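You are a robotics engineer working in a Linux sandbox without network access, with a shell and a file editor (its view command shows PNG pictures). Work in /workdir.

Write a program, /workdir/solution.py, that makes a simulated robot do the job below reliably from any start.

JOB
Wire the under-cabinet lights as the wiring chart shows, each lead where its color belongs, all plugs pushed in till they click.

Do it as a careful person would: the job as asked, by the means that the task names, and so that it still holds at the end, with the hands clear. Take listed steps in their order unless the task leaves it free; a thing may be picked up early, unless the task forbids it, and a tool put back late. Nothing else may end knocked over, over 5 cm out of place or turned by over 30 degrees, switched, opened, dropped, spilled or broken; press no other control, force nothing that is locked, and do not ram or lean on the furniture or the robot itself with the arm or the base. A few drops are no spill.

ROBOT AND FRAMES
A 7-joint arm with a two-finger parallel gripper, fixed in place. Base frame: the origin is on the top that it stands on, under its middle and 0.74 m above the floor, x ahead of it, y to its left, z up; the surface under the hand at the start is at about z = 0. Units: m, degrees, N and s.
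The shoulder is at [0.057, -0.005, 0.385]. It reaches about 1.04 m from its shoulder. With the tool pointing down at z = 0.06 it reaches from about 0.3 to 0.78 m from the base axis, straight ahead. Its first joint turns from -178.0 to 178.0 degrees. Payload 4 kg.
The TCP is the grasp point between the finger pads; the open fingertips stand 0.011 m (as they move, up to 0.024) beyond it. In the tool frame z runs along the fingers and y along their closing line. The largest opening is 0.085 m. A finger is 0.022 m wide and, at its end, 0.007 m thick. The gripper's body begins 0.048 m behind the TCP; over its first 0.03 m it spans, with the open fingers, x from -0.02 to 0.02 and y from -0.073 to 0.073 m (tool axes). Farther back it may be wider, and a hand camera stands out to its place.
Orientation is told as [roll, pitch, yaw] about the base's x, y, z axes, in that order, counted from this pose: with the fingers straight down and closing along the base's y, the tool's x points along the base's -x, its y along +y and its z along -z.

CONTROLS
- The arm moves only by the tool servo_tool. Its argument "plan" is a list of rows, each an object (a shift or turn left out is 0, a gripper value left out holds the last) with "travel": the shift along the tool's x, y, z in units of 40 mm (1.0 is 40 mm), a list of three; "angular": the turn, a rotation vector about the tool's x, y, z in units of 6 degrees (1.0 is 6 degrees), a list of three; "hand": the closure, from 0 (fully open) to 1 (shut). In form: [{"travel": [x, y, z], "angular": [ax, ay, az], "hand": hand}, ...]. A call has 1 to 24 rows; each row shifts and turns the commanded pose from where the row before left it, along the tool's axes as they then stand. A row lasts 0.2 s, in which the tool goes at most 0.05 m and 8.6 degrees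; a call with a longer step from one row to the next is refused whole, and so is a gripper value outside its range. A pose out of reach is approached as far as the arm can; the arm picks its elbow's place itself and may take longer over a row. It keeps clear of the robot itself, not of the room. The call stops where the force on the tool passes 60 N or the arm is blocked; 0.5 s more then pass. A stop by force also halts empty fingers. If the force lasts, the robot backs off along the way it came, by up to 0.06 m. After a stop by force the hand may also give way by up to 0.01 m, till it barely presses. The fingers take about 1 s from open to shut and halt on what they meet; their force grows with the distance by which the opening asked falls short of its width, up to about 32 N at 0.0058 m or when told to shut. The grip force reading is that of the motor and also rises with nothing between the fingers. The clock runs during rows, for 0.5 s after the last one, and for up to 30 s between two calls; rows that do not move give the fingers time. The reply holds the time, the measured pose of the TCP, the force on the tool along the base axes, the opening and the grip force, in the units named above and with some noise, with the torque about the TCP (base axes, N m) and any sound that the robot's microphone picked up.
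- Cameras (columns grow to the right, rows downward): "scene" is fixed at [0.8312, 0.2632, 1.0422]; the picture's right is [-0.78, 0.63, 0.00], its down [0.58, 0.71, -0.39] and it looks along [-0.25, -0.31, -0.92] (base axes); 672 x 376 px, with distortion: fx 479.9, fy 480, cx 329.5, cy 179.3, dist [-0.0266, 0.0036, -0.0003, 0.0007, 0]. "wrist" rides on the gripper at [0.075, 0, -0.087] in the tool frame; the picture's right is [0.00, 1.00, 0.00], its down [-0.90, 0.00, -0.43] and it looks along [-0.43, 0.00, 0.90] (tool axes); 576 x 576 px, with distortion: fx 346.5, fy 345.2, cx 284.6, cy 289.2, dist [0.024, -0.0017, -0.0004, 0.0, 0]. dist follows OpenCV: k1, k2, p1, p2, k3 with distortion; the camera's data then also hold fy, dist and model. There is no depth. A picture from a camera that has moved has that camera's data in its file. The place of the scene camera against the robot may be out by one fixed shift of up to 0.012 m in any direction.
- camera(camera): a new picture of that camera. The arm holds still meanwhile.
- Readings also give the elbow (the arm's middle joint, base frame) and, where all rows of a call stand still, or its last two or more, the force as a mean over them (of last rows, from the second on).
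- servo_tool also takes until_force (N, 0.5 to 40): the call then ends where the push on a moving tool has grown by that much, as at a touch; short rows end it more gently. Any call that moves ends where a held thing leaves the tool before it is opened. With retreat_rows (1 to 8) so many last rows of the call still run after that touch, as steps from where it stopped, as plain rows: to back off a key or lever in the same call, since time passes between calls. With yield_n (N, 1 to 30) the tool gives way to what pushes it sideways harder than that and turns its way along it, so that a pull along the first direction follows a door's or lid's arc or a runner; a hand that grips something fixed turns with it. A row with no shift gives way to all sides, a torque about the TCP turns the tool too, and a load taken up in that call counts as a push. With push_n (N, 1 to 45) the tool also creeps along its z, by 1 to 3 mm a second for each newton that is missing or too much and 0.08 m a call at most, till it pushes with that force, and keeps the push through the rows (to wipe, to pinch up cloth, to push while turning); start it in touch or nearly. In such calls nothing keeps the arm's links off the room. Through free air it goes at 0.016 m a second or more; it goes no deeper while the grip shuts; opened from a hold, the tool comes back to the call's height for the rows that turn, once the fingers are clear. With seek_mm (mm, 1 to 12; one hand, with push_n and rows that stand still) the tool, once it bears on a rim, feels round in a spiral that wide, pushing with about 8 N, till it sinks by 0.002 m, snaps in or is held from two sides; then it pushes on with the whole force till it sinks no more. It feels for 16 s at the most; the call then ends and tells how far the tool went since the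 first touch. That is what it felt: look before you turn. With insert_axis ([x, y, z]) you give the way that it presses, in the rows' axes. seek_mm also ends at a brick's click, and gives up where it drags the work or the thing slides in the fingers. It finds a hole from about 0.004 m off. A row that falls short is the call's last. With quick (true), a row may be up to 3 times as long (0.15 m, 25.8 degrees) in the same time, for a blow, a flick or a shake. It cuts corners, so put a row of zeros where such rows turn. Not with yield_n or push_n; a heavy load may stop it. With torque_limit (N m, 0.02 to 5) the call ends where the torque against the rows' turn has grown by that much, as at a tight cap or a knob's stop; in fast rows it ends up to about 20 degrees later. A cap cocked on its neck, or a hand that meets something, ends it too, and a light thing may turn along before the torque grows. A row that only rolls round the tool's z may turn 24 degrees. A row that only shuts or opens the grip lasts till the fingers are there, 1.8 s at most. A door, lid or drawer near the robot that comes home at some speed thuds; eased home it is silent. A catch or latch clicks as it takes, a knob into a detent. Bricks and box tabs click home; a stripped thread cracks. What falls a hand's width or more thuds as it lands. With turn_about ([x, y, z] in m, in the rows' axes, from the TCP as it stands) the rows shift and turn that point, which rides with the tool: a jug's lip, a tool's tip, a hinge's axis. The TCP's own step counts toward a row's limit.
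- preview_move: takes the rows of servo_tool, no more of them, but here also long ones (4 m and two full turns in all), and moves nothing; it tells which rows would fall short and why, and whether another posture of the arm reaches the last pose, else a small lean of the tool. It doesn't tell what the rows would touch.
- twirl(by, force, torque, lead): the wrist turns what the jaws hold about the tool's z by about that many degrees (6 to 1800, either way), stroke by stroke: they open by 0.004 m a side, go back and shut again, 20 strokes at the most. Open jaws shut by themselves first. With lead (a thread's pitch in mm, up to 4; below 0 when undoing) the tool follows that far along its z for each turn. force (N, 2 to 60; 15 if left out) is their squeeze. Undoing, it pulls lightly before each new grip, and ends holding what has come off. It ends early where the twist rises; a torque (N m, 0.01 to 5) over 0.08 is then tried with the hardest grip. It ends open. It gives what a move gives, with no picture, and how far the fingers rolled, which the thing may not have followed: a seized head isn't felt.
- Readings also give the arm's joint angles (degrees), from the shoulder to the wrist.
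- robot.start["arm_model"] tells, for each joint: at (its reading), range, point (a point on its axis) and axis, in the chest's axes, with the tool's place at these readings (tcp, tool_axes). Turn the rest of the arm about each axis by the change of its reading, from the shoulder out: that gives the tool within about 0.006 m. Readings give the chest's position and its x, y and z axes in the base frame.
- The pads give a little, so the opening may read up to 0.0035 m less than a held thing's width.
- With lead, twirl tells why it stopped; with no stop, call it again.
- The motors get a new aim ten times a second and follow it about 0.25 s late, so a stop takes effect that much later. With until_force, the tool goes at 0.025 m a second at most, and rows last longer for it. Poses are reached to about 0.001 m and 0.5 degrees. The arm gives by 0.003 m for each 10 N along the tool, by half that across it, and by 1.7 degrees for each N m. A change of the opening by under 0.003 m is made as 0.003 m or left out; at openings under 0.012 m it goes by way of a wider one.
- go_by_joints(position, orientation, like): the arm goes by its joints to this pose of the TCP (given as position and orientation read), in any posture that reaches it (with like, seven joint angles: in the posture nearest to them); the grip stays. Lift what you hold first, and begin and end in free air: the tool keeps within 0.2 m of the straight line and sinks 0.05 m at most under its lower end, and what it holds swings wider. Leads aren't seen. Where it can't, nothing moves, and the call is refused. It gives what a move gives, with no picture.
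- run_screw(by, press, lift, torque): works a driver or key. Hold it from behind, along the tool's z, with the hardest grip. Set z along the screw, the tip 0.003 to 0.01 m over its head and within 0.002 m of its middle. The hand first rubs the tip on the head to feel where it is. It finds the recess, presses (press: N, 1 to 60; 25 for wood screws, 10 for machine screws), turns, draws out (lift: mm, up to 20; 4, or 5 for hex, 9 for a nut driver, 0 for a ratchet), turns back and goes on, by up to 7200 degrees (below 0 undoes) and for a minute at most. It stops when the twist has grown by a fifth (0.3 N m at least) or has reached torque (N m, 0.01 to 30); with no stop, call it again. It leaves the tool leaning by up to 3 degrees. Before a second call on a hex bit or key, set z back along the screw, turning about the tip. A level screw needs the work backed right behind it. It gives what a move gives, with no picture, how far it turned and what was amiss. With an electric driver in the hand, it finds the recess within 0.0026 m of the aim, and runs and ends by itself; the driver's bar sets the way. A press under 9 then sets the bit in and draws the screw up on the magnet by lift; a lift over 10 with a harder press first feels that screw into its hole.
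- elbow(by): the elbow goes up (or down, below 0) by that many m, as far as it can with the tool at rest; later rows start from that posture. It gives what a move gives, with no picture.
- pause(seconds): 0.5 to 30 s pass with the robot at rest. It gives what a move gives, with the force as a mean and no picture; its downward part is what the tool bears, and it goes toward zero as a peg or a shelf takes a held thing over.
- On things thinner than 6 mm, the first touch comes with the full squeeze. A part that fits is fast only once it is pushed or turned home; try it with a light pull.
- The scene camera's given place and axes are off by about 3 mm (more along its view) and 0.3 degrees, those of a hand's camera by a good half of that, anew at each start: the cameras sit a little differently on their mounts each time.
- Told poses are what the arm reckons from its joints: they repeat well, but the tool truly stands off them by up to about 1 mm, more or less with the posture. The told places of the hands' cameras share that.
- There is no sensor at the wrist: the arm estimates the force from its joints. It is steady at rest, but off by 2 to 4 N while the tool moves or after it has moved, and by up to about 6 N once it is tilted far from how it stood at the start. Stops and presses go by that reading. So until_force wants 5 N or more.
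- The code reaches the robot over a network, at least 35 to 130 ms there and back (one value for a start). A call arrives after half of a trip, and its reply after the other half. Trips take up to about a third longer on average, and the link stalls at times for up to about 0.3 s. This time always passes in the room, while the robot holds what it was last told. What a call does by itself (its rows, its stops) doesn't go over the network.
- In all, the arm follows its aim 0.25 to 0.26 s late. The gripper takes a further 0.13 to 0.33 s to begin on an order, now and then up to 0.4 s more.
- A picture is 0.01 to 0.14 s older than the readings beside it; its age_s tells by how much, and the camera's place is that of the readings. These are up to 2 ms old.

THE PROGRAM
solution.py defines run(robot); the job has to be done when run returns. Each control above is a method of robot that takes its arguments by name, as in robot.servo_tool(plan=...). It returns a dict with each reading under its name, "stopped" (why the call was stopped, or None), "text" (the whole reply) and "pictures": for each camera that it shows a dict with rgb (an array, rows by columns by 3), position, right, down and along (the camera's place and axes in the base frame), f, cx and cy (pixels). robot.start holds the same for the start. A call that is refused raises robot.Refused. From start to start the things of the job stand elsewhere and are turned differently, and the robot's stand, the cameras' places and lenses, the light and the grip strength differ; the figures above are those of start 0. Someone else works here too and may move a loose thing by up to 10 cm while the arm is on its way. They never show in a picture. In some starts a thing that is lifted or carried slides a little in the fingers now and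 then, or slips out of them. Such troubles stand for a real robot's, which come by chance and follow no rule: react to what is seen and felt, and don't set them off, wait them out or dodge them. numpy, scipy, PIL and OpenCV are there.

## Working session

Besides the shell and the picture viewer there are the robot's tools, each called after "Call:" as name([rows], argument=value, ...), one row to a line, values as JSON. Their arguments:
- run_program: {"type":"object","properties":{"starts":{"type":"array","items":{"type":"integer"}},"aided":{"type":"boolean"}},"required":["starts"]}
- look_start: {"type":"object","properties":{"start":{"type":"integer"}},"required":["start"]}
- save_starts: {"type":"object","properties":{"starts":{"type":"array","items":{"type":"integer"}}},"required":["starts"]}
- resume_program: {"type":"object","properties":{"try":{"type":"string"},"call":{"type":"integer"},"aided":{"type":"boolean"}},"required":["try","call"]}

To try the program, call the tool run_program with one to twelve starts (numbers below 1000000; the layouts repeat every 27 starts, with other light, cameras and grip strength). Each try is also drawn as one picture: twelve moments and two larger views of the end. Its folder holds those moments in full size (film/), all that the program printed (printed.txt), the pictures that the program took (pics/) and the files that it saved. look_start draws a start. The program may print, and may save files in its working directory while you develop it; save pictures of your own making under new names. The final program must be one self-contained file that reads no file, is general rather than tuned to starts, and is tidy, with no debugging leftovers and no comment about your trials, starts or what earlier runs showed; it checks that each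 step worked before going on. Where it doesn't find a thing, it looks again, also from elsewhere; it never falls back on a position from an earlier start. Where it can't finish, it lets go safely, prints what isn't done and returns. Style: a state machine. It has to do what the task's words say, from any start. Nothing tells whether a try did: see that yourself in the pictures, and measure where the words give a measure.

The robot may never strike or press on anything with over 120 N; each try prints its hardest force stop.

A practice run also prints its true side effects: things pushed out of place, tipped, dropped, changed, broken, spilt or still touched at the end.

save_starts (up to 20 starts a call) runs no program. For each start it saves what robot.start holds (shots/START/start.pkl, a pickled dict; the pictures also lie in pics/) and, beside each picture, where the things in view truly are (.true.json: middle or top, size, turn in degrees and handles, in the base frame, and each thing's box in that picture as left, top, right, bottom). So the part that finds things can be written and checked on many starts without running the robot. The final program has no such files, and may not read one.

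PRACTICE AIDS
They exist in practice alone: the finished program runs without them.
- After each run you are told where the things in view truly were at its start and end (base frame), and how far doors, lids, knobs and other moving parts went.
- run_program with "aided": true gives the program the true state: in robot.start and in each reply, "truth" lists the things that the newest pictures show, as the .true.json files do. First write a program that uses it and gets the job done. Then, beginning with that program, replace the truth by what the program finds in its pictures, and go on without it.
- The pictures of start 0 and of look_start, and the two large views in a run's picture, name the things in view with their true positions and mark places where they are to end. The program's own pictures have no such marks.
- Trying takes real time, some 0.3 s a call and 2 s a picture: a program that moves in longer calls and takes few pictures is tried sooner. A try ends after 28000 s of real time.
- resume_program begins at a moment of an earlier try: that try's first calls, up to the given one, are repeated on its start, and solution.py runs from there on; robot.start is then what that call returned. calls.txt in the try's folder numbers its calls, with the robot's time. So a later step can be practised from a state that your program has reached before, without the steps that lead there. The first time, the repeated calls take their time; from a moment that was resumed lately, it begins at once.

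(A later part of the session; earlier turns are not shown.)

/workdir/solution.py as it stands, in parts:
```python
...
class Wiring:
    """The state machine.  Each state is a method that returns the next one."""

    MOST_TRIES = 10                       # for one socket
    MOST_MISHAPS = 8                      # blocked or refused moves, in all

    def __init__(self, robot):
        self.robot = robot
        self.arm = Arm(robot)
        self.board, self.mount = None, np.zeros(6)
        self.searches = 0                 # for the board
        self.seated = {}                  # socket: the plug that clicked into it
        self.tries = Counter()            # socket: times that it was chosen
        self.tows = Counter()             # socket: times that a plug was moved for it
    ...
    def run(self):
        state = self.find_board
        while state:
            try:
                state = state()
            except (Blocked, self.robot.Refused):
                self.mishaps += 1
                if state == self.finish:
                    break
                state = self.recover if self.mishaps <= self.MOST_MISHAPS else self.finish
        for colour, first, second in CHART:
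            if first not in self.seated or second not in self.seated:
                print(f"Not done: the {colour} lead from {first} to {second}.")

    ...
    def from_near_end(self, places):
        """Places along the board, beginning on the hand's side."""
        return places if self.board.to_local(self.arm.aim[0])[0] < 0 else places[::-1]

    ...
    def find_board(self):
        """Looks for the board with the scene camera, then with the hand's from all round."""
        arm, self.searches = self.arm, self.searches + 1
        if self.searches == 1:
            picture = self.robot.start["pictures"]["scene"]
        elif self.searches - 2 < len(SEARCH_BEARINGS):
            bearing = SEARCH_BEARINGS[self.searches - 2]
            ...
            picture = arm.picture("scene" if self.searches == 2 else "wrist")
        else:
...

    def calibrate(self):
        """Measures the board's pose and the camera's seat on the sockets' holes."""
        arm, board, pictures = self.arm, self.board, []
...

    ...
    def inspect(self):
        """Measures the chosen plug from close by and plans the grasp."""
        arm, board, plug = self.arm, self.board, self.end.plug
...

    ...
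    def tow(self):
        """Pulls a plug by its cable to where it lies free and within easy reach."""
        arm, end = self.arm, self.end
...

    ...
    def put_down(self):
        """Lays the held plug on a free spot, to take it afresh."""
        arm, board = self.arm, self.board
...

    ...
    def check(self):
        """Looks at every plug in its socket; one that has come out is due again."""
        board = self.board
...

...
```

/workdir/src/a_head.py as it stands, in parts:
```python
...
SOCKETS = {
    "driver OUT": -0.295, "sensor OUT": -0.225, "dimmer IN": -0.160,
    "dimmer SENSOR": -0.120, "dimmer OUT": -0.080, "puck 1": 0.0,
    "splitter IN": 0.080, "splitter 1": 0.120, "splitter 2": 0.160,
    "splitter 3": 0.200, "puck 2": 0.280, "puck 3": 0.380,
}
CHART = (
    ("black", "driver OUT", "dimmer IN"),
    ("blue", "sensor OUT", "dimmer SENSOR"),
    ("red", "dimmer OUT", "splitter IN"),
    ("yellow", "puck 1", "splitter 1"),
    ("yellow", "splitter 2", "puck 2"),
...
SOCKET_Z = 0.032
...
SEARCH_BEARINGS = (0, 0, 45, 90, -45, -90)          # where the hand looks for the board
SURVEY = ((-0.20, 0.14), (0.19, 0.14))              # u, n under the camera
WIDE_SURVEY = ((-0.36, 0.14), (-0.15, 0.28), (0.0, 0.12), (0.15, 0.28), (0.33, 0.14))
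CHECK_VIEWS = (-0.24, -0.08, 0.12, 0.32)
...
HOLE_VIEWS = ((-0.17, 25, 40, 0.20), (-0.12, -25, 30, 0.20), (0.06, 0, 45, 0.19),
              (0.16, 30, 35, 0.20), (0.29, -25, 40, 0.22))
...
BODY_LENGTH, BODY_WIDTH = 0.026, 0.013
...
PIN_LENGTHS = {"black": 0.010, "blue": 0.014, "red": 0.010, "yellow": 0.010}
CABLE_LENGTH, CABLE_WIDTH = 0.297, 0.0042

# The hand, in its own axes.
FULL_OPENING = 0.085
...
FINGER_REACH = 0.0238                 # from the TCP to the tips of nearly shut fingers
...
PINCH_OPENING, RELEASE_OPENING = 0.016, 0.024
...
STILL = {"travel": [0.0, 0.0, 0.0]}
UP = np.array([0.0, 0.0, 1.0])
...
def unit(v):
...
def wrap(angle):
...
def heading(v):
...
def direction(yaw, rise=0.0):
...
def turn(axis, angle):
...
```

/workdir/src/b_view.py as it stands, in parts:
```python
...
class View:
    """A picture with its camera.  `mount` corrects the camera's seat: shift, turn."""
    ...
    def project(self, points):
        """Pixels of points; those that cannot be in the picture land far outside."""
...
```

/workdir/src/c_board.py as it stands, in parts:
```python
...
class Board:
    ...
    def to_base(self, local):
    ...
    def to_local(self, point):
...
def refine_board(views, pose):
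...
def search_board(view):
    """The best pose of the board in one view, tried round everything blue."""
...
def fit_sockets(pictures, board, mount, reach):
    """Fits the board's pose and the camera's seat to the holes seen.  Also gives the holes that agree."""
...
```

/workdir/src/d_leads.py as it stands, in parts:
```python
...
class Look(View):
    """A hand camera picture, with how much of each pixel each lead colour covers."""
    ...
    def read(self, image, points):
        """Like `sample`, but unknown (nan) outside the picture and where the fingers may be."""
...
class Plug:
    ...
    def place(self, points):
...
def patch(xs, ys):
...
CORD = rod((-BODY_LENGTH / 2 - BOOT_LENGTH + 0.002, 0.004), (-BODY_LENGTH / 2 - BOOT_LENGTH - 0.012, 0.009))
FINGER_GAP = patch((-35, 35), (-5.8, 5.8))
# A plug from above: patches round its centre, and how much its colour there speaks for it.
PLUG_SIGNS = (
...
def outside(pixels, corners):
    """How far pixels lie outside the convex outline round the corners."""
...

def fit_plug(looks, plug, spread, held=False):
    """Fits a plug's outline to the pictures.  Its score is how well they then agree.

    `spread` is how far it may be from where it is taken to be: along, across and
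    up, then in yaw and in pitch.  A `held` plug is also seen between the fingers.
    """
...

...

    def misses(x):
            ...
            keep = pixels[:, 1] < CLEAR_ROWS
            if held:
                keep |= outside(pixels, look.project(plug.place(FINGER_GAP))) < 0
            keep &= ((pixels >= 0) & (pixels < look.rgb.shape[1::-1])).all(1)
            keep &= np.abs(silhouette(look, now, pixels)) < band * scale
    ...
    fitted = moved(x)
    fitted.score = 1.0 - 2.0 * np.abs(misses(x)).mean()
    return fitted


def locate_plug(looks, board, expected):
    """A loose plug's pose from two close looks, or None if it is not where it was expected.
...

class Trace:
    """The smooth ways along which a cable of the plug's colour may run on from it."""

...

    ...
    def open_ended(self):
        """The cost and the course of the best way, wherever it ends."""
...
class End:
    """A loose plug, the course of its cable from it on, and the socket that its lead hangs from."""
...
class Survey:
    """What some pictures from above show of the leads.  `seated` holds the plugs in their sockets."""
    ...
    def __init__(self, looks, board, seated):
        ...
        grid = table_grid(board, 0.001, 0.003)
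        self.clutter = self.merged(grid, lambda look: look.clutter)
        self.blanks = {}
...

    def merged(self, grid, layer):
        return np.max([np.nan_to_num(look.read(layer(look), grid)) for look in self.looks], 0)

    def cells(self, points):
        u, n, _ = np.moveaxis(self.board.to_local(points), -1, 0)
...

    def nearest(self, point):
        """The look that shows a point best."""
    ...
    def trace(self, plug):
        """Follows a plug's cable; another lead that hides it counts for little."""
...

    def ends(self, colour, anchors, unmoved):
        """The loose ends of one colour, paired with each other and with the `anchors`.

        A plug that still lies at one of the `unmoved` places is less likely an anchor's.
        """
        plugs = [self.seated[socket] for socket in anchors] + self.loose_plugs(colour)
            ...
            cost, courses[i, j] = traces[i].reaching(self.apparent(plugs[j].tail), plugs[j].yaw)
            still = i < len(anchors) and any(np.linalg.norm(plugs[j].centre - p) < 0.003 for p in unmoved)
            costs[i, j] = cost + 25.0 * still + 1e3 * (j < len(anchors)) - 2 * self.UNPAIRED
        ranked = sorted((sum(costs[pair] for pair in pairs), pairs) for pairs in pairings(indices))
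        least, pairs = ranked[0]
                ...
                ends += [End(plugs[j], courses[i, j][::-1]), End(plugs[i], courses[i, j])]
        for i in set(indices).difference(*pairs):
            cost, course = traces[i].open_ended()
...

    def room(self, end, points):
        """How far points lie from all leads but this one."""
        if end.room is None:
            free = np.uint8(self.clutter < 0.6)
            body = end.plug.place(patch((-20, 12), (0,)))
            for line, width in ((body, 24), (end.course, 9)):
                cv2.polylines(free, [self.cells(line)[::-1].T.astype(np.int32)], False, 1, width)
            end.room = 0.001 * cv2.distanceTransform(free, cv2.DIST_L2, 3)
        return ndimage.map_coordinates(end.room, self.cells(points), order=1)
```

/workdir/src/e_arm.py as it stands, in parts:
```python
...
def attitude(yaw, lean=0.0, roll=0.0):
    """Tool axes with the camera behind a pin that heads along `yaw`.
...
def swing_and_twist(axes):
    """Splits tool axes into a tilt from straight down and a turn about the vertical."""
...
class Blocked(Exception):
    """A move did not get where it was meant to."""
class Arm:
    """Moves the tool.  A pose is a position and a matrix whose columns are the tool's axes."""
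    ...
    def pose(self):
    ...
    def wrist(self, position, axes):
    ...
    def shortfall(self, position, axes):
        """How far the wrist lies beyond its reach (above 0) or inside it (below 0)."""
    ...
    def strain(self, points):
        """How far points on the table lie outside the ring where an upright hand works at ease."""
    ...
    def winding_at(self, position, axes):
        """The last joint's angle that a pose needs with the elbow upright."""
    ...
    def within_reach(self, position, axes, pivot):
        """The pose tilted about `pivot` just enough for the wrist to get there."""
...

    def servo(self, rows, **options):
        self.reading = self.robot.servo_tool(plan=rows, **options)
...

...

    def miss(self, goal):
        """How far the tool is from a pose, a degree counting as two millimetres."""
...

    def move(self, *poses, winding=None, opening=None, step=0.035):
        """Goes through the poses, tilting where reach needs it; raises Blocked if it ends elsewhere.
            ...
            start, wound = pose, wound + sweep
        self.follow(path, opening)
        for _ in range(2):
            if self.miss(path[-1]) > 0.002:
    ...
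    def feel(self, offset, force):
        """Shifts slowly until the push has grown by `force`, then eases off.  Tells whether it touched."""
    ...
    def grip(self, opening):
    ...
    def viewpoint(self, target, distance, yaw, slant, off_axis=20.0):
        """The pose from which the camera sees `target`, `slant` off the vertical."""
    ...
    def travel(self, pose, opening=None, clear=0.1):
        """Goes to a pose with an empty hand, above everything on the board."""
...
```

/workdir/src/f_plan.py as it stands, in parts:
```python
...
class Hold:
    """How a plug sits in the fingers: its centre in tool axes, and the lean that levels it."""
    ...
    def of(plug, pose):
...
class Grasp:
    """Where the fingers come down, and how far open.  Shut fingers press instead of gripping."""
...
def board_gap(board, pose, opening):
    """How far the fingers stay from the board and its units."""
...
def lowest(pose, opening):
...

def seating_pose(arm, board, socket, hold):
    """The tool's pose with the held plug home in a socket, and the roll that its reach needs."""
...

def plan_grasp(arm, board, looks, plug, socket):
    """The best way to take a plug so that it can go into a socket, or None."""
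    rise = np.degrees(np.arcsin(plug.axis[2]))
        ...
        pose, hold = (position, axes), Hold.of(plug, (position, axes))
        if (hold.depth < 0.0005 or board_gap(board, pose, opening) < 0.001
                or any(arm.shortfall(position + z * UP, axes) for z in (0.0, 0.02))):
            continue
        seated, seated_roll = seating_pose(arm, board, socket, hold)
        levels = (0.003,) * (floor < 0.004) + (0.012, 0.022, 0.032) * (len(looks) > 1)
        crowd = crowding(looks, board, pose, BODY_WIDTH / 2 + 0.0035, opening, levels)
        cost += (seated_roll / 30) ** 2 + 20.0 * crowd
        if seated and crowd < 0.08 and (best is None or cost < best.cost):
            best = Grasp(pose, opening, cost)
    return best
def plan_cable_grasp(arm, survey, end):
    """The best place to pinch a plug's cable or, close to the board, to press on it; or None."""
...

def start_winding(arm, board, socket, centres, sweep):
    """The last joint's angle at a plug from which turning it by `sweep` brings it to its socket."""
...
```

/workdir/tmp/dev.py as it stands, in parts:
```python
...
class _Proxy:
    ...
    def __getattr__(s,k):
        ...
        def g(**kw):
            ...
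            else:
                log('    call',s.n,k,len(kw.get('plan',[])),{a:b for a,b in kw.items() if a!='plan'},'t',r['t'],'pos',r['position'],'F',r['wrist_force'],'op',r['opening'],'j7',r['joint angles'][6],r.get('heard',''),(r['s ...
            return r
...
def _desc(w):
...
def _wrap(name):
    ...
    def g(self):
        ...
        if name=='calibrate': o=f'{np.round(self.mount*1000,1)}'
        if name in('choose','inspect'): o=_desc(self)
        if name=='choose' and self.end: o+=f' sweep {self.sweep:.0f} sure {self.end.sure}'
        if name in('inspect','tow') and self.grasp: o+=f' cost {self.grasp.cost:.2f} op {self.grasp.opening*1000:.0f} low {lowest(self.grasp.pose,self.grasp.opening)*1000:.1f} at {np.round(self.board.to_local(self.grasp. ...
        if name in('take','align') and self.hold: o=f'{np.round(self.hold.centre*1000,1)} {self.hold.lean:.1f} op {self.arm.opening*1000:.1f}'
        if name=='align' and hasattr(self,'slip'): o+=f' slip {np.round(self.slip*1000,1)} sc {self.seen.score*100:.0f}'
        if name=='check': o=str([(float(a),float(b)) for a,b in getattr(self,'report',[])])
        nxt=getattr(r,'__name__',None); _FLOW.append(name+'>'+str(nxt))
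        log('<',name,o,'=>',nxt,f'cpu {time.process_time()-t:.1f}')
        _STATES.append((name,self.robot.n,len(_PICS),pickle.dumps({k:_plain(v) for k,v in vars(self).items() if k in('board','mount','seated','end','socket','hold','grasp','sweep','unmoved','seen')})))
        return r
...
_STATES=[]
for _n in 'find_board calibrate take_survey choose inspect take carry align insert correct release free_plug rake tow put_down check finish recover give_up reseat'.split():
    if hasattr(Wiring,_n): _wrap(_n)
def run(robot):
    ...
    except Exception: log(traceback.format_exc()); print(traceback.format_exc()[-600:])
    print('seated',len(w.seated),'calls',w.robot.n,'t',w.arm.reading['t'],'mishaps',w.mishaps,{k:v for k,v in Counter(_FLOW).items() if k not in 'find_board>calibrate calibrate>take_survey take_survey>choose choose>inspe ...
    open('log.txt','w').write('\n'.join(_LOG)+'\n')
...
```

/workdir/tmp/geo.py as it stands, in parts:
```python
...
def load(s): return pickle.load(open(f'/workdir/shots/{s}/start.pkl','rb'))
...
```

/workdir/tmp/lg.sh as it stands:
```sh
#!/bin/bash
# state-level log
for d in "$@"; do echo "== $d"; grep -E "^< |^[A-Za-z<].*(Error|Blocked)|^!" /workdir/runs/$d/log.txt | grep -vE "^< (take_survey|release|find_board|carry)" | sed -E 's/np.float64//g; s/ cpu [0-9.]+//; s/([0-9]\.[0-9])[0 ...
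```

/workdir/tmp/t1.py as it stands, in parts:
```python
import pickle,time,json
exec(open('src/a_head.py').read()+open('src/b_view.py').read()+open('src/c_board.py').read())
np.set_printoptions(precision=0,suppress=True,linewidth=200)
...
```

View /workdir/tmp/a.png

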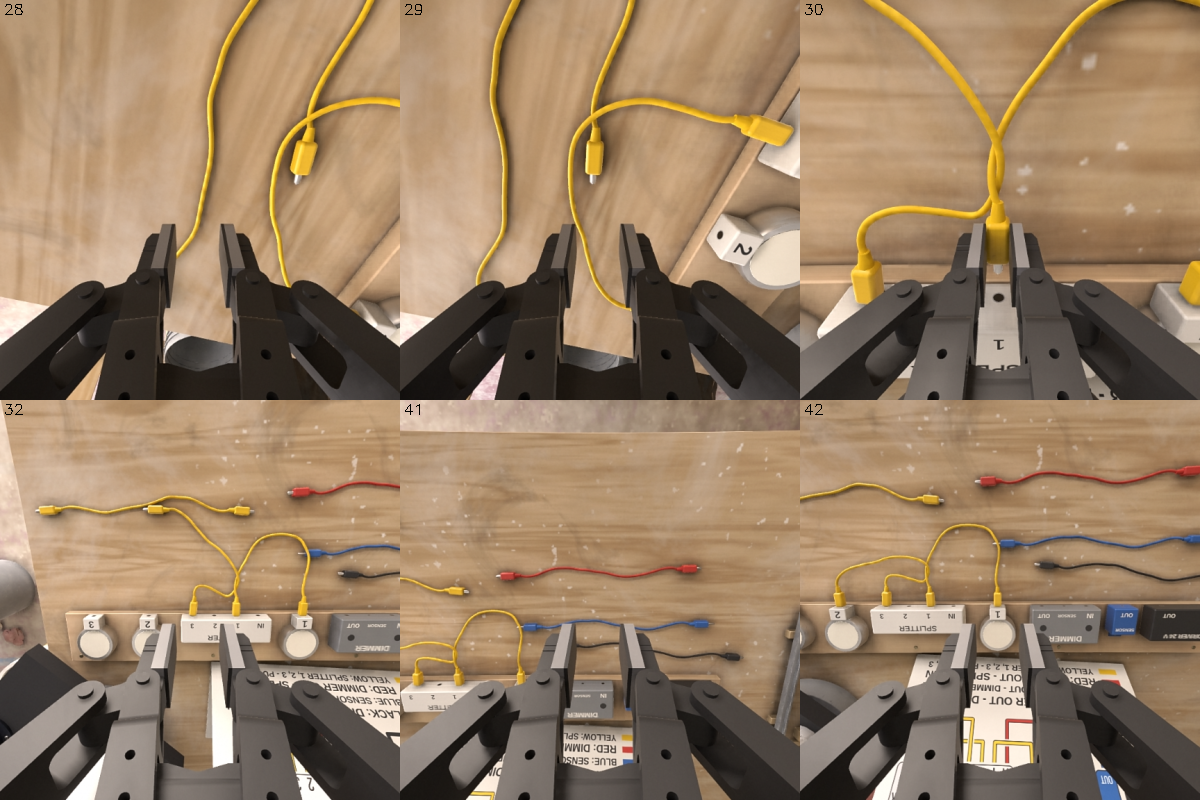

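```bash
cd /workdir && ls runs/018_start3; head -c 900 runs/018_start3/calls.txt; echo; grep -o "j7 [-0-9.]*" runs/018_start3/log.txt | head -40 | tr '\n' ' '; echo; grep -o "j7 [-0-9.]*" runs/018_start4/log.txt | awk 'NR%3==0{printf "%d ",$2}' ; python - <<'E'
import pickle,glob
for s in (0,3,4):
    d=pickle.load(open(f'/workdir/shots/{s}/start.pkl','rb')); print(d['joint angles'],d['position'],d['elbow'])
print(d['arm_model'])
E
```

```text
calls.txt
dev.pkl
film
film.png
log.txt
pics
printed.txt
solution.py
1 5.0 s servo_tool
2 5.1 s camera
3 8.2 s servo_tool
4 8.4 s camera
5 10.7 s servo_tool
6 10.9 s camera
7 13.4 s servo_tool
8 13.5 s camera
9 15.6 s servo_tool
10 15.7 s camera
11 17.6 s servo_tool
12 17.8 s camera
13 20.5 s servo_tool
14 20.6 s camera
15 23.5 s servo_tool
16 23.7 s camera
17 26.9 s servo_tool
18 27.1 s camera
19 37.0 s servo_tool
20 37.2 s camera
21 38.6 s servo_tool
22 38.8 s camera
23 40.6 s servo_tool
24 43.1 s servo_tool
25 44.5 s servo_tool
26 49.5 s servo_tool
27 49.6 s camera
28 51.4 s servo_tool
29 55.0 s servo_tool
30 56.8 s servo_tool
31 57.0 s camera
32 59.0 s servo_tool
33 60.8 s servo_tool
34 73.4 s servo_tool
35 77.0 s servo_tool
36 79.2 s servo_tool
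37 81.1 s servo_tool
38 84.5 s servo_tool
39 85.8 s servo_tool
40 87.0 s servo_tool
41 89.8 s servo_tool
42 90.0 s camera
43 93.2 s servo_tool
44 94.3 s servo_tool
45 95.3 s servo_tool
46 96.1 s servo_tool
47 
j7 16.0 j7 71.9 j7 68.9 j7 43.7 j7 35.8 j7 39.4 j7 5.4 j7 13.9 j7 80.8 j7 -69.9 j7 -67.5 j7 -59.9 j7 -57.2 j7 -57.2 j7 58.1 j7 43.6 j7 53.3 j7 45.3 j7 35.4 j7 33.4 j7 12.8 j7 19.4 j7 31.9 j7 39.4 j7 36.7 j7 36.7 j7 37.5 j7 129.6 j7 175.7 j7 175.7 j7 175.4 j7 175.4 j7 175.2 j7 175.5 j7 175.1 j7 175.1 j7 175.2 j7 175.5 j7 175.1 j7 175.1 
62 29 69 -34 7 7 74 99 94 39 122 110 86 79 88 156 154 91 91 100 81 13 105 95 119 45 -20 -18 114 106 96 85 60 -74 -78 -83 80 78 -19 -18 -82 30 4 7 -14 42 83 53 71 72 70 79 127 100 88 104 43 -8 7 76 81 79 74 74 41 67 89 69 74 73 72 48 54 66 67 72 66 75 -8 -4 69 66 73 135 -17 -17 -15 -15 121 122 58 57 64 33 115 49 61 42 60 -19 -18 39 40 44 42 30 15 41 37 37 27 28 7 15 37 37 38 37 56 40 39 41 39 42 32 32 10 16 38 38 44 55 -55 -53 5 5 9 135 134 30 30 34 28 34 54 [-29.1, 30.2, -66.6, 91.3, 28.2, 77.4, 139.0] [0.4638, 0.0973, 0.376] [0.236, -0.1089, 0.752]
[25.4, 27.4, -13.8, 77.7, 6.5, 75.6, 140.6] [0.468, 0.2767, 0.3728] [0.2359, 0.0779, 0.759]
[-0.6, 36.2, -38.2, 81.5, 22.9, 70.1, 140.1] [0.529, 0.1855, 0.3125] [0.3051, -0.0091, 0.7271]
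{'at': [-0.63, 36.24, -38.2, 81.45, 22.9, 70.14, 140.06], 'range': [[-175.0, 175.0], [-126.0, 126.0], [-175.0, 175.0], [2.0, 145.0], [-175.0, 175.0], [-117.0, 117.0], [-175.0, 175.0]], 'point': [[0.06, 0.0, -0.1283], [0.0599, -0.0054, 0.0], [0.1842, -0.0131, 0.1697], [0.3055, -0.0095, 0.3417], [0.4527, 0.1214, 0.2733], [0.529, 0.1855, 0.2373], [0.529, 0.1856, 0.0698]], 'axis': [[0.0, 0.0, 1.0], [0.0111, 0.9999, 0.0], [-0.5912, 0.0065, -0.8065], [-0.49, 0.7913, 0.3656], [-0.7214, -0.6036, 0.3396], [-0.6418, 0.7668, -0.0004], [-0.0003, 0.0003, 1.0]], 'slides': [False, False, False, False, False, False, False], 'tcp': [0.529, 0.1855, -0.0722], 'tool_axes': [[-1.0, 0.0001, -0.0003], [0.0001, 1.0, -0.0003], [0.0003, -0.0003, -1.0]]}
```

```bash
cd /workdir && cp -r src tmp/src_v1 && python - <<'E'
import re
def sub(path,old,new,count=1):
    s=open(path).read(); assert old in s,(path,old); open(path,'w').write(s.replace(old,new,count))
def between(path,a,b,new):
    s=open(path).read(); i=s.index(a); j=s.index(b,i) if b else len(s); open(path,'w').write(s[:i]+new+s[j:])

# ---- head
sub('src/a_head.py','CABLE_LENGTH, CABLE_WIDTH = 0.297, 0.0042\n','CABLE_LENGTH, CABLE_WIDTH = 0.297, 0.0042\nHANGING_Z = 0.385                     # of a plug whose lead hangs clear of everything\n')

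# ---- leads
p='src/d_leads.py'
sub(p,'FINGER_GAP = patch((-35, 35), (-5.8, 5.8))\n','')
sub(p,'def fit_plug(looks, plug, spread, held=False):','def fit_plug(looks, plug, spread):')
sub(p,'up, then in yaw and in pitch.  A `held` plug is also seen between the fingers.','up, then in yaw and in pitch.')
sub(p,'''            if held:
                keep |= outside(pixels, look.project(plug.place(FINGER_GAP))) < 0
''','')
sub(p,'''    fitted.score = 1.0 - 2.0 * np.abs(misses(x)).mean()
''','''    fitted.score = 1.0 - 2.0 * np.abs(misses(x)).mean() - 0.2 * max(0.0, abs(x[5]) - 2.0)
''')
sub(p,'class Trace:','''def protrusion(look, plug):
    """How far a plug stands back from where it should be, seen from above; None if it is not there."""
    flanks, shoulders = patch(range(-12, 5, 2), (-4.8, 4.8)), patch((-14.5, -16, -17.5), (-5.5, 5.5))
    shifts = np.arange(-0.003, 0.0141, 0.0005)
    backs = plug.centre + 0.004 * UP - shifts[:, None, None] * plug.axis
    body, behind = (np.nan_to_num(look.read(look.cover[plug.colour], backs + points @ plug.axes.T)).mean(1)
                    for points in (flanks, shoulders))
    best = (body - behind).argmax()
    return shifts[best] if body[best] > 0.6 else None


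class Trace:''')
between(p,'        self.clutter = self.merged(grid, lambda look: look.clutter)','    def merged','''        self.covers = {colour: self.merged(grid, colour) for colour in PIN_LENGTHS}
        clutter = np.clip(sum(self.covers.values()), 0, 1)
        inks = {colour: cv2.GaussianBlur(np.maximum(cover, 0.6 * clutter), (0, 0), 1.0)
                for colour, cover in self.covers.items()}
        self.blanks = {colour: np.clip(1.0 - ink / 0.85, 0, 1) for colour, ink in inks.items()}

''')
between(p,'    def merged','    def cells','''    def merged(self, grid, colour):
        return np.max([np.nan_to_num(look.read(look.cover[colour], grid)) for look in self.looks], 0)

''')
sub(p,'''    def ends(self, colour, anchors, unmoved):
        """The loose ends of one colour, paired with each other and with the `anchors`.

        A plug that still lies at one of the `unmoved` places is less likely an anchor's.
        """''','''    def ends(self, colour, anchors=(), spot=None):
        """The loose ends of one colour, paired with each other and with the `anchors`.

        `spot` is where an anchor's loose end was laid down, if that is known.
        """''')
sub(p,'''            still = i < len(anchors) and any(np.linalg.norm(plugs[j].centre - p) < 0.003 for p in unmoved)
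            costs[i, j] = cost + 25.0 * still + 1e3 * (j < len(anchors)) - 2 * self.UNPAIRED
''','''            if i < len(anchors) and spot is not None:
                cost += min(25.0, (np.linalg.norm(plugs[j].centre - spot) / 0.015) ** 2)
            costs[i, j] = cost + 1e3 * (j < len(anchors)) - 2 * self.UNPAIRED
''')
between(p,'        for i in set(indices).difference(*pairs):','    def room','''        for i in set(indices[len(anchors):]).difference(*pairs):
            cost, course = traces[i].open_ended()
            if cost < self.UNPAIRED:
                ends.append(End(plugs[i], course, None, False))
        return ends

''')
between(p,'        if end.room is None:',None,'''        if end.room is None:
            own = self.covers[end.plug.colour].copy()
            lines = [(end.plug.place(patch((-20, 12), (0,))), 24), (end.course, 9)]
            lines.append((end.course[-1] + np.outer((0, 3.5), end.course[-1] - end.course[-3]), 26))
            for line, width in lines:
                cv2.polylines(own, [self.cells(line)[::-1].T.astype(np.int32)], False, 0, width)
            taken = own + sum(cover for colour, cover in self.covers.items() if colour != end.plug.colour)
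            end.room = 0.001 * cv2.distanceTransform(np.uint8(taken < 0.6), cv2.DIST_L2, 3)
        return ndimage.map_coordinates(end.room, self.cells(points), order=1)

''')

# ---- arm
p='src/e_arm.py'
between(p,'    def servo(self','    def miss(','''    def note(self, reading):
        self.reading = reading
        self.heard += str(reading.get("heard", ""))

    def servo(self, rows, **options):
        self.note(self.robot.servo_tool(plan=rows, **options))
        if self.reading["stopped"]:
            self.aim = self.pose
        return self.reading["stopped"]

    def follow(self, path, opening=None, **options):
        rows = self.rows(path) + [dict(STILL)]
        if opening is not None:
            rows[0]["hand"] = 1.0 - opening / FULL_OPENING
        for chunk in np.array_split(rows, -(-len(rows) // 24)):
            if self.servo(list(chunk), **options):
                raise Blocked(self.reading["stopped"])
        self.aim = path[-1]

    def raise_elbow(self):
        """Brings the elbow back upright if it has wandered to one side."""
        line = unit(self.wrist(*self.pose))
        offset = np.cross(line, np.subtract(self.reading["elbow"], self.shoulder))
        if unit(offset) @ unit(np.cross(line, UP)) < np.cos(np.radians(12.0)):
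            self.note(self.robot.elbow(by=0.3))
            self.aim = self.pose

''')
sub(p,'def move(self, *poses, winding=None, opening=None, step=0.035):','def move(self, *poses, winding=None, step=0.035, **options):')
sub(p,'        self.follow(path, opening)\n','        self.follow(path, **options)\n')

# ---- plans
p='src/f_plan.py'
between(p,'def start_winding',None,'''def start_winding(arm, board, socket, centre, sweep):
    """The last joint's angle at a plug from which turning it by `sweep` brings it to its socket."""
    home = board.socket(socket)
    swing = wrap(heading(home - arm.shoulder) - heading(centre - arm.shoulder))
    return arm.winding_at(home, attitude(board.inward_yaw)) - sweep + swing


def loop_sweep(anchor, socket, bend):
    """The turn of a lead's second plug that makes an open loop of a cable that bends by `bend`."""
    return np.copysign(180.0, SOCKETS[socket] - SOCKETS[anchor]) - bend


def plan_lay(arm, survey, end, sockets):
    """The socket to begin with and the way to lay the lead from it, so that its far plug lies well.

    Gives that socket, the way and the far plug's place.
    """
    board, options = survey.board, []
    for (first, second), bend in itertools.product((sockets, sockets[::-1]), range(-65, 66, 3)):
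        way = turn("z", bend) @ board.out
        spot = board.to_base([SOCKETS[first], 0.045, BODY_WIDTH / 2]) + 0.285 * way
        sweep = loop_sweep(first, second, bend)
        room = survey.room(end, spot + np.outer((-0.025, 0.0, 0.02), way)).min()
        cost = (((abs(sweep) - 140.0) / 45.0) ** 2 + 70.0 * max(0.0, 0.04 - room) + 40.0 * arm.strain(spot)
                + 0.05 * max(0.0, abs(start_winding(arm, board, second, spot, sweep)) - 140.0)
                + 100.0 * max(0.0, abs(board.to_local(spot)[0] - 0.02) - 0.36))
        options.append((cost, first, way, spot))
    return min(options, key=lambda option: option[0])[1:]


def plan_shift(arm, survey, end, pivot, stiff):
    """The shift of the `pivot`, a point of a lead, that brings its plug to a free spot in easy reach.

    Only a `stiff` hold can push the plug ahead of it.
    """
    board, plug = survey.board, end.plug
    u, n = np.mgrid[-0.46:0.41:0.0125, 0.065:0.30:0.0125].reshape(2, -1)
    centres = board.to_base(np.c_[u, n, np.full(len(u), BODY_WIDTH / 2)])
    shifts = (centres - plug.centre) * [1, 1, 0]
    length = np.linalg.norm(shifts, axis=1)
    cost = (50.0 * np.clip(0.035 - survey.room(end, centres), 0, None)
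            + 100.0 * (arm.strain(centres) + arm.strain(pivot + shifts))
            + 6.0 * length + 30.0 * np.clip(0.04 - length, 0, None))
    if not stiff:
        cost += 25.0 * np.clip(shifts @ unit(plug.tail - pivot), 0, None)
    return shifts[cost.argmin()]

''')
E
cat > src/g_job.py <<'E'

# ---------------------------------------------------------------- the job

class Wiring:
    """The state machine.  Each state is a method that returns the next one.

    A lead is taken by one plug, lifted until it hangs free and laid down on top of
    the others as that plug goes to its socket.  Its second plug then closes the loop.
    """

    MOST_TRIES = 16                       # for one lead
    MOST_MISHAPS = 25                     # blocked or refused moves, in all

    def __init__(self, robot):
        self.robot = robot
        self.arm = Arm(robot)
        self.board, self.mount = None, np.zeros(6)
        self.searches = 0                 # for the board
        self.survey, self.wide = None, False
        self.seated = {}                  # socket: the plug that clicked into it
        self.tries = Counter()            # by line of the chart
        self.mishaps = self.snags = 0
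        self.failures = []                # places where taking a plug has failed
        self.link = None                  # the line of the chart being worked on
        self.laid = None                  # the socket whose lead lies on top of the others
        self.spot = None                  # where that lead's loose plug was put
        self.end = self.socket = self.grasp = self.hold = None

    def run(self):
        state = self.find_board
        while state:
            try:
                state = state()
            except (Blocked, self.robot.Refused):
                self.mishaps += 1
                if state == self.finish:
                    break
                state = self.recover if self.mishaps <= self.MOST_MISHAPS else self.finish
        for colour, first, second in self.due():
            print(f"Not done: the {colour} lead from {first} to {second}.")

    # -------- helpers

    def due(self):
        return [link for link in CHART if not set(link[1:]) <= set(self.seated)]

    def look(self, pose, opening=None):
        self.arm.travel(pose, opening)
        return Look(self.arm.picture(), self.mount, self.board)

    def look_down(self, u, n, distance, off_axis):
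        target = self.board.to_base([u, n, 0.0])
        return self.look(self.arm.viewpoint(target, distance, self.board.inward_yaw, 0.0, off_axis))

    def from_near_end(self, places):
        """Places along the board, beginning on the hand's side."""
        return places if self.board.to_local(self.arm.aim[0])[0] < 0 else places[::-1]

    def holds_plug(self):
        return 0.0105 < self.arm.opening < 0.0155

    def let_go(self, opening=RELEASE_OPENING):
        self.arm.grip(opening)
        self.hold = None
        self.arm.shift(-0.04 * self.arm.aim[1][:, 2])

    def grip_plug(self, plug, grasp):
        """Comes down round a plug and grips it.  Tells whether the fingers hold it."""
        arm, (position, axes) = self.arm, grasp.pose
        arm.travel((position - 0.05 * axes[:, 2], axes), grasp.opening, clear=0.07)
        arm.shift(0.032 * axes[:, 2])
        arm.feel(0.018 * axes[:, 2], 8.0)
        if Hold.of(plug, arm.pose).depth > -0.001:
            arm.grip(0.0)
            if self.holds_plug():
                self.hold = Hold.of(plug, arm.pose)
                return True
        self.let_go(grasp.opening)
        return False

    def before_socket(self, distance):
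        """The tool's pose that has the held plug `distance` short of home."""
        (position, axes), _ = seating_pose(self.arm, self.board, self.socket, self.hold)
        return position + distance * self.board.out, axes

    # -------- finding the board

    def find_board(self):
        """Looks for the board with the scene camera, then with the hand's from all round."""
        arm, self.searches = self.arm, self.searches + 1
        arm.raise_elbow()
        if self.searches == 1:
            picture = self.robot.start["pictures"]["scene"]
        elif self.searches - 2 < len(SEARCH_BEARINGS):
            bearing = SEARCH_BEARINGS[self.searches - 2]
            arm.travel((0.45 * direction(bearing) + 0.5 * UP, attitude(bearing + 180.0, 10.0)), clear=0.5)
            picture = arm.picture("scene" if self.searches == 2 else "wrist")
        else:
            return self.finish
        self.board, score = search_board(View(picture))
        if score < 0.6:
            return self.find_board
        board = self.board
        looks = [self.look_down(u, 0.11, 0.46, 20.0) for u in self.from_near_end((-0.19, 0.19))]
        self.board, score = refine_board(looks, (board.x, board.y, board.yaw))
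        return self.calibrate if score > 0.7 else self.find_board

    def calibrate(self):
        """Measures the board's pose and the camera's seat on the sockets' holes."""
        arm, board, pictures = self.arm, self.board, []
        for u, swing, slant, distance in self.from_near_end(HOLE_VIEWS):
            target = board.to_base([u, 0.0, SOCKET_Z])
            pictures.append(self.look(arm.viewpoint(target, distance, board.inward_yaw + swing, slant, 8.0)).picture)
        for reach in (0.008, 0.014, 0.020):
            fitted, mount, _ = fit_sockets(pictures, board, np.zeros(6), reach)
            fitted, mount, agreeing = fit_sockets(pictures, fitted, mount, 0.003)
            if len(agreeing) >= 14 and len(set(agreeing)) >= 8:
                self.board, self.mount = fitted, mount
                return self.take_survey
        return self.find_board

    # -------- choosing a plug

    def take_survey(self):
        if "pop" in self.arm.heard or not self.due():
            return self.check
        self.arm.raise_elbow()
        places = WIDE_SURVEY if self.wide else SURVEY
        looks = [self.look_down(u, n, 0.45, 15.0) for u, n in self.from_near_end(places)]
        self.arm.raise_elbow()
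        self.survey = Survey(looks, self.board, self.seated)
        return self.choose

    def choose(self):
        """Goes on with a lead that is half plugged in, else begins the next."""
        live = [link for link in self.due() if self.tries[link] < self.MOST_TRIES]
        begun = [link for link in live if set(link[1:]) & set(self.seated)]
        if not live:
            return self.check
        if begun:
            self.link = max(begun, key=lambda link: self.laid in link)
            return self.choose_second_end
        ends = [end for colour in {link[0] for link in live} for end in self.loose_ends(colour) if not end.anchor]
        if not ends:
            self.wide = not self.wide
            return self.take_survey if self.wide else self.check
        self.link, self.end = min(((link, end) for link in live for end in ends if end.plug.colour == link[0]),
                                  key=lambda pair: self.first_end_cost(*pair))
        self.tries[self.link] += 1
        self.socket, self.wide = self.link[1], False
        far = self.arm.strain(self.end.plug.centre) > 0.17
        return self.tow if far or self.failures_at(self.end.plug) % 3 == 2 else self.inspect

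    def loose_ends(self, colour):
        anchors = [s for link in self.due() if link[0] == colour for s in link[1:] if s in self.seated]
        return self.survey.ends(colour, anchors, self.spot)

    def failures_at(self, plug):
        return sum(np.linalg.norm(place - plug.centre) < 0.02 for place in self.failures)

    def first_end_cost(self, link, end):
        """Leads near the board go first, by an end that is easy to take."""
        arm, board, plug = self.arm, self.board, end.plug
        grasp = plan_grasp(arm, board, [self.survey.nearest(plug.centre)], plug, link[1:])
        return (5.0 * board.to_local(end.course)[:, 1].mean() + (0.3 * grasp.cost if grasp else 1.2)
                + 0.6 * (not end.sure) + 0.5 * (1.0 - plug.score) + 0.7 * self.failures_at(plug)
                + 0.01 * CHART.index(link) + 0.1 * self.tries[link])

    def choose_second_end(self):
        """Finds the loose plug of the lead just laid.  A lead in any doubt is laid afresh."""
        anchor, self.socket = self.link[1:] if self.link[1] in self.seated else self.link[:0:-1]
        end = next((end for end in self.loose_ends(self.link[0]) if end.anchor == anchor and end.sure), None)
        if end is None and anchor == self.laid and not self.wide:
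            self.wide = True
            return self.take_survey
        self.tries[self.link] += 1
        self.end, self.wide = end, False
        if end is None or anchor != self.laid or self.failures_at(end.plug) > 1:
            return self.unplug
        sweep = loop_sweep(anchor, self.socket, end.bend)
        awkward = abs(start_winding(self.arm, self.board, self.socket, end.plug.centre, sweep)) > 178.0
        return self.unplug if awkward or self.arm.strain(end.plug.centre) > 0.17 else self.inspect

    def inspect(self):
        """Measures the chosen plug from close by and plans the grasp."""
        arm, board, end = self.arm, self.board, self.end
        side = end.plug.axes[:, 1] * np.sign(end.plug.axes[:, 1] @ board.out)
        above = arm.viewpoint(end.plug.centre, 0.19, end.plug.yaw, 15.0, 10.5)
        aside = arm.within_reach(above[0] + 0.085 * side, above[1], end.plug.centre)
        self.failures.append(end.plug.centre)
        looks = [self.look(aside, RELEASE_OPENING), self.look(above)]
        plug = locate_plug(looks, board, end.plug)
        if plug is None:
            return self.take_survey
        end.plug = plug
        self.grasp = plan_grasp(arm, board, looks, plug, [self.socket] if end.anchor else self.link[1:])
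        if self.grasp:
            return self.take
        return self.unplug if end.anchor else self.take_survey

    # -------- plugging in

    def take(self):
        if not self.grip_plug(self.end.plug, self.grasp):
            return self.take_survey
        return self.carry if self.end.anchor else self.lift

    def lift(self):
        """Draws the whole lead straight up, out from under whatever lies across it."""
        arm, board = self.arm, self.board
        position, axes = arm.aim
        top = position + UP * (HANGING_Z + 0.02 - position[2]) + board.out * max(0.0, 0.06 - board.to_local(position)[1])
        try:
            arm.move((top, axes), step=0.018, until_force=min(9.0 + 4.0 * self.snags, 21.0))
        except Blocked:
            if not self.holds_plug():
                raise
            self.snags += 1
            return self.put_down
        arm.raise_elbow()
        return self.lay

    def lay(self):
        """Lays the hanging lead down in a line while its plug goes before a socket."""
        arm, board = self.arm, self.board
        self.socket, way, self.spot = plan_lay(arm, self.survey, self.end, self.link[1:])
        position, axes = self.before_socket(0.03)
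        hover = self.spot + 0.05 * way - 0.04 * board.out + UP * (HANGING_Z + 0.02)
        arm.move((hover, axes), winding=arm.winding_at(position, axes), step=0.018)
        arm.raise_elbow()
        arm.move((position + 0.015 * board.out + 0.025 * UP, axes), (position, axes), step=0.018)
        return self.insert

    def carry(self):
        """Brings a lead's second plug round before its socket."""
        arm, board = self.arm, self.board
        position, axes = self.before_socket(0.03)
        start, start_axes = arm.aim
        lifted = start + 0.05 * UP + 0.02 * unit((self.seated[self.end.anchor].tail - start) * [1, 1, 0])
        lifted += board.out * max(0.0, 0.05 - board.to_local(lifted)[1])
        self.spot = None
        arm.move((lifted, start_axes), (position + 0.015 * board.out + 0.03 * UP, axes), (position, axes),
                 winding=arm.winding_at(position, axes), step=0.02)
        return self.insert

    def insert(self):
        """Pushes the plug in until it clicks; failing that, feels for the hole and pushes again."""
        arm, board, colour = self.arm, self.board, self.link[0]
        ready = self.before_socket(PIN_LENGTHS[colour] + 0.005)
        clicks = arm.heard.count("snap")
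        for seek in (False, True):
            arm.move(ready, step=0.004)
            if not self.holds_plug():
                self.let_go()
                return self.take_survey
            if seek:
                arm.feel(-0.02 * board.out, 6.0)
                arm.servo([STILL] * 2, push_n=20.0, seek_mm=6.0, insert_axis=(-board.out @ arm.aim[1]).tolist())
                arm.aim = arm.pose
            if arm.heard.count("snap") == clicks:
                arm.feel(-(PIN_LENGTHS[colour] + 0.03) * board.out, 32.0 if seek else 25.0)
            if arm.heard.count("snap") > clicks:
                self.seated[self.socket] = home_plug(board, self.socket, colour)
                self.laid, self.failures = self.socket, []
                self.let_go()
                return self.take_survey
            arm.shift(board.out * ((ready[0] - arm.aim[0]) @ board.out + 0.008), step=0.005)
        return self.put_down

    # -------- putting things right

    def put_down(self):
        """Lays the held plug on a free spot, to take it afresh."""
        arm, board = self.arm, self.board
        arm.shift(0.02 * board.out, step=0.01)
        position, axes = arm.aim
        end = End(self.hold.plug(self.link[0], arm.aim), self.end.course)
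        shift = plan_shift(arm, self.survey, end, end.plug.centre * [1, 1, 0], True)
        arm.move((np.r_[(position + shift)[:2], 0.055], axes), step=0.015)
        arm.feel(UP * (board.z + 0.003 - lowest(arm.aim, RELEASE_OPENING)), 6.0)
        self.spot = self.hold.plug(self.link[0], arm.pose).centre
        self.let_go()
        return self.take_survey

    def grip_in_socket(self, socket, plug):
        hold = Hold(np.array([0.0, 0.0, FINGER_REACH - 0.005]), 0.0)
        (position, axes), _ = seating_pose(self.arm, self.board, socket, hold)
        position = position + plug.centre - home_plug(self.board, socket, plug.colour).centre
        return self.grip_plug(plug, Grasp((position, axes), RELEASE_OPENING, 0.0))

    def unplug(self):
        """Pulls out the one plug of a lead that is in, to lay the lead afresh."""
        arm, socket = self.arm, next(socket for socket in self.link[1:] if socket in self.seated)
        plug = self.seated[socket]
        if not self.grip_in_socket(socket, plug):
            return self.check
        heard = arm.heard
        del self.seated[socket]
        arm.shift(0.035 * self.board.out, step=0.004)
        course = self.end.course[::-1] if self.end else self.survey.trace(plug).open_ended()[1]
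        arm.heard, self.end, self.laid = heard, End(plug, course), None
        return self.lift

    def tow(self):
        """Pulls a plug by its cable to where it lies free and within easy reach."""
        arm, end = self.arm, self.end
        self.failures.append(end.plug.centre)
        grasp = self.grasp = plan_cable_grasp(arm, self.survey, end)
        if grasp is None:
            return self.take_survey
        position, axes = grasp.pose
        pivot = position + FINGER_REACH * axes[:, 2]
        shift = plan_shift(arm, self.survey, end, pivot, np.linalg.norm(pivot - end.plug.tail) < 0.04)
        arm.travel((position + 0.02 * UP, axes), grasp.opening)
        arm.feel(-0.024 * UP, 6.0)
        if lowest(arm.pose, grasp.opening) - self.board.z < 0.009:
            if grasp.opening:
                self.pull_cable(pivot, shift)
            else:
                arm.shift(-0.002 * UP)
                arm.shift(shift * min(1.0, 0.06 / np.linalg.norm(shift)), step=0.006)
        arm.shift(0.05 * UP)
        return self.take_survey

    def pull_cable(self, pivot, shift):
        arm = self.arm
        arm.shift(0.0007 * UP)
        arm.grip(0.0)
        if 0.0015 < arm.opening < 0.0055:
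            position, axes = arm.aim
            goal, goal_axes = arm.within_reach(position + shift, attitude(swing_and_twist(axes)[1]), pivot + shift)
            goal = goal + UP * (self.board.z + 0.005 - lowest((goal, goal_axes), PINCH_OPENING))
            arm.move((position + 0.004 * UP, axes), (position + 0.3 * shift + 0.012 * UP, axes),
                     (goal + 0.008 * UP, goal_axes), (goal, goal_axes), step=0.012, until_force=7.0)
        arm.grip(RELEASE_OPENING)

    def recover(self):
        """After a blocked move or a lost plug: lets go, lifts the hand and looks afresh."""
        arm = self.arm
        arm.aim = arm.pose
        if self.hold and self.holds_plug() and self.mishaps % 2:
            return self.put_down
        arm.grip(RELEASE_OPENING)
        self.hold = self.spot = None
        arm.raise_elbow()
        if arm.aim[0][2] < 0.15:
            arm.shift(0.08 * UP)
        return self.take_survey if self.survey else self.find_board

    # -------- ending

    def check(self):
        """Looks at every plug in its socket; one that has come out is due again."""
        arm, board = self.arm, self.board
        arm.heard, was_due = "", self.due()
        arm.raise_elbow()
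        looks = [self.look_down(u, 0.03, 0.26, 12.0) for u in self.from_near_end(CHECK_VIEWS)]
        self.report = []
        for socket, plug in list(self.seated.items()):
            gap = protrusion(min(looks, key=lambda look: np.linalg.norm(plug.centre - look.origin)), plug)
            self.report.append(gap)
            if gap is None or gap > 0.0025:
                del self.seated[socket]
                self.link = next(link for link in CHART if socket in link)
                self.socket, self.end = socket, End(plug, np.array([plug.tail + n * 0.005 * board.out for n in range(9)]))
                if gap and self.tries[self.link] < self.MOST_TRIES:
                    self.tries[self.link] += 1
                    if self.grip_in_socket(socket, Plug(plug.colour, plug.centre + gap * board.out, plug.axis)):
                        arm.heard += "pop"
                        return self.insert
        if self.due() != was_due:
            self.laid = None
        live = any(self.tries[link] < self.MOST_TRIES for link in self.due())
        if live:
            self.tries[self.due()[0]] += 1
        return self.take_survey if live else self.finish

    def finish(self):
        arm = self.arm
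        arm.aim = arm.pose
        arm.grip(RELEASE_OPENING)
        if arm.aim[0][2] < 0.25:
            arm.shift(UP * (0.25 - arm.aim[0][2]))


def run(robot):
    Wiring(robot).run()
E
python - <<'E'
def sub(path,old,new,count=1):
    s=open(path).read(); assert old in s,(path,old); open(path,'w').write(s.replace(old,new,count))
def between(path,a,b,new):
    s=open(path).read(); i=s.index(a); j=s.index(b,i) if b else len(s); open(path,'w').write(s[:i]+new+s[j:])
p='/workdir/src/f_plan.py'
between(p,'def seating_pose','def plan_grasp','''def home_plug(board, socket, colour):
    return Plug(colour, board.socket(socket) + BODY_LENGTH / 2 * board.out, -board.out)


def seating_pose(arm, board, socket, hold):
    """The tool's pose with the held plug home in a socket, and its cost; none fits if that is infinite."""
    home = board.socket(socket) + BODY_LENGTH / 2 * board.out
    for roll in sorted(range(-35, 36, 5), key=abs):
        position, axes = hold.pose(home, board.inward_yaw, roll)
        if (all(arm.shortfall(position + n * board.out, axes) == 0 for n in (0.0, 0.03))
                and board_gap(board, (position, axes), RELEASE_OPENING) > 0.001):
            return (position, axes), (roll / 30) ** 2
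    return hold.pose(home, board.inward_yaw), np.inf


''')
sub(p,'''def plan_grasp(arm, board, looks, plug, socket):
    """The best way to take a plug so that it can go into a socket, or None."""''','''def plan_grasp(arm, board, looks, plug, sockets):
    """The best way to take a plug so that it can go into any of the sockets, or None."""''')
sub(p,'''        seated, seated_roll = seating_pose(arm, board, socket, hold)
''','')
sub(p,'''        cost += (seated_roll / 30) ** 2 + 20.0 * crowd
        if seated and crowd < 0.08 and (best is None or cost < best.cost):
''','''        cost += 20.0 * crowd + max(seating_pose(arm, board, socket, hold)[1] for socket in sockets)
        if crowd < 0.08 and cost < (best.cost if best else np.inf):
''')
sub(p,'''        if (hold.depth < 0.0005 or board_gap(board, pose, opening) < 0.001
''','''        if (hold.depth < 0.0005 or board_gap(board, pose, opening) < 0.001 or abs(arm.winding_at(*pose)) > 176.0
''')
p='/workdir/tmp/dev.py'
sub(p,"'j7',r['joint angles'][6]","'j',[round(x) for x in r['joint angles']]")
sub(p,"if name in('choose','inspect'): o=_desc(self)","if name in('choose_second_end','inspect') or name=='choose' and r!=self.choose_second_end: o=_desc(self)")
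sub(p,"        if name=='choose' and self.end: o+=f' sweep {self.sweep:.0f} sure {self.end.sure}'\n","        if name=='choose_second_end' and self.end: o+=f' bend {self.end.bend:.0f} off {None if self.spot is None else np.round((self.board.to_local(self.end.plug.centre)-self.board.to_local(self.spot))[:2]*1000)}'\n        if name=='lay': o=f'{self.socket} spot {np.round(self.board.to_local(self.spot)[:2]*1000)}'\n")
sub(p,"        if name=='align' and hasattr(self,'slip'): o+=f' slip {np.round(self.slip*1000,1)} sc {self.seen.score*100:.0f}'\n","")
sub(p,"str([(float(a),float(b)) for a,b in getattr(self,'report',[])])","str([None if a is None else round(float(a)*1000,1) for a in getattr(self,'report',[])])")
sub(p,"'sweep','unmoved','seen')","'spot','link')")
sub(p,"inspect take carry align insert correct release free_plug rake tow put_down check finish recover give_up reseat","choose_second_end inspect take lift lay carry insert unplug tow put_down check finish recover reseat")
sub(p,"choose>inspect inspect>take take>carry carry>align align>insert insert>take_survey choose>check check>finish finish>None tow>take_survey","choose>inspect choose>choose_second_end choose_second_end>inspect inspect>take take>carry take>lift lift>lay lay>insert carry>insert insert>take_survey take_survey>check check>finish finish>None tow>take_survey")
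sub(p,"'mishaps',w.mishaps,","'mishaps',w.mishaps,'seeks',sum('seek_mm' in l for l in _LOG),'pops',sum(' pop' in l for l in _LOG),")
E
sed -i 's/(take_survey|release|find_board|carry)/(take_survey|find_board|carry|lift  => lay|choose  => choose_second|insert  => take_survey)/' tmp/lg.sh; ./build.sh
```

```text
(no output)
```

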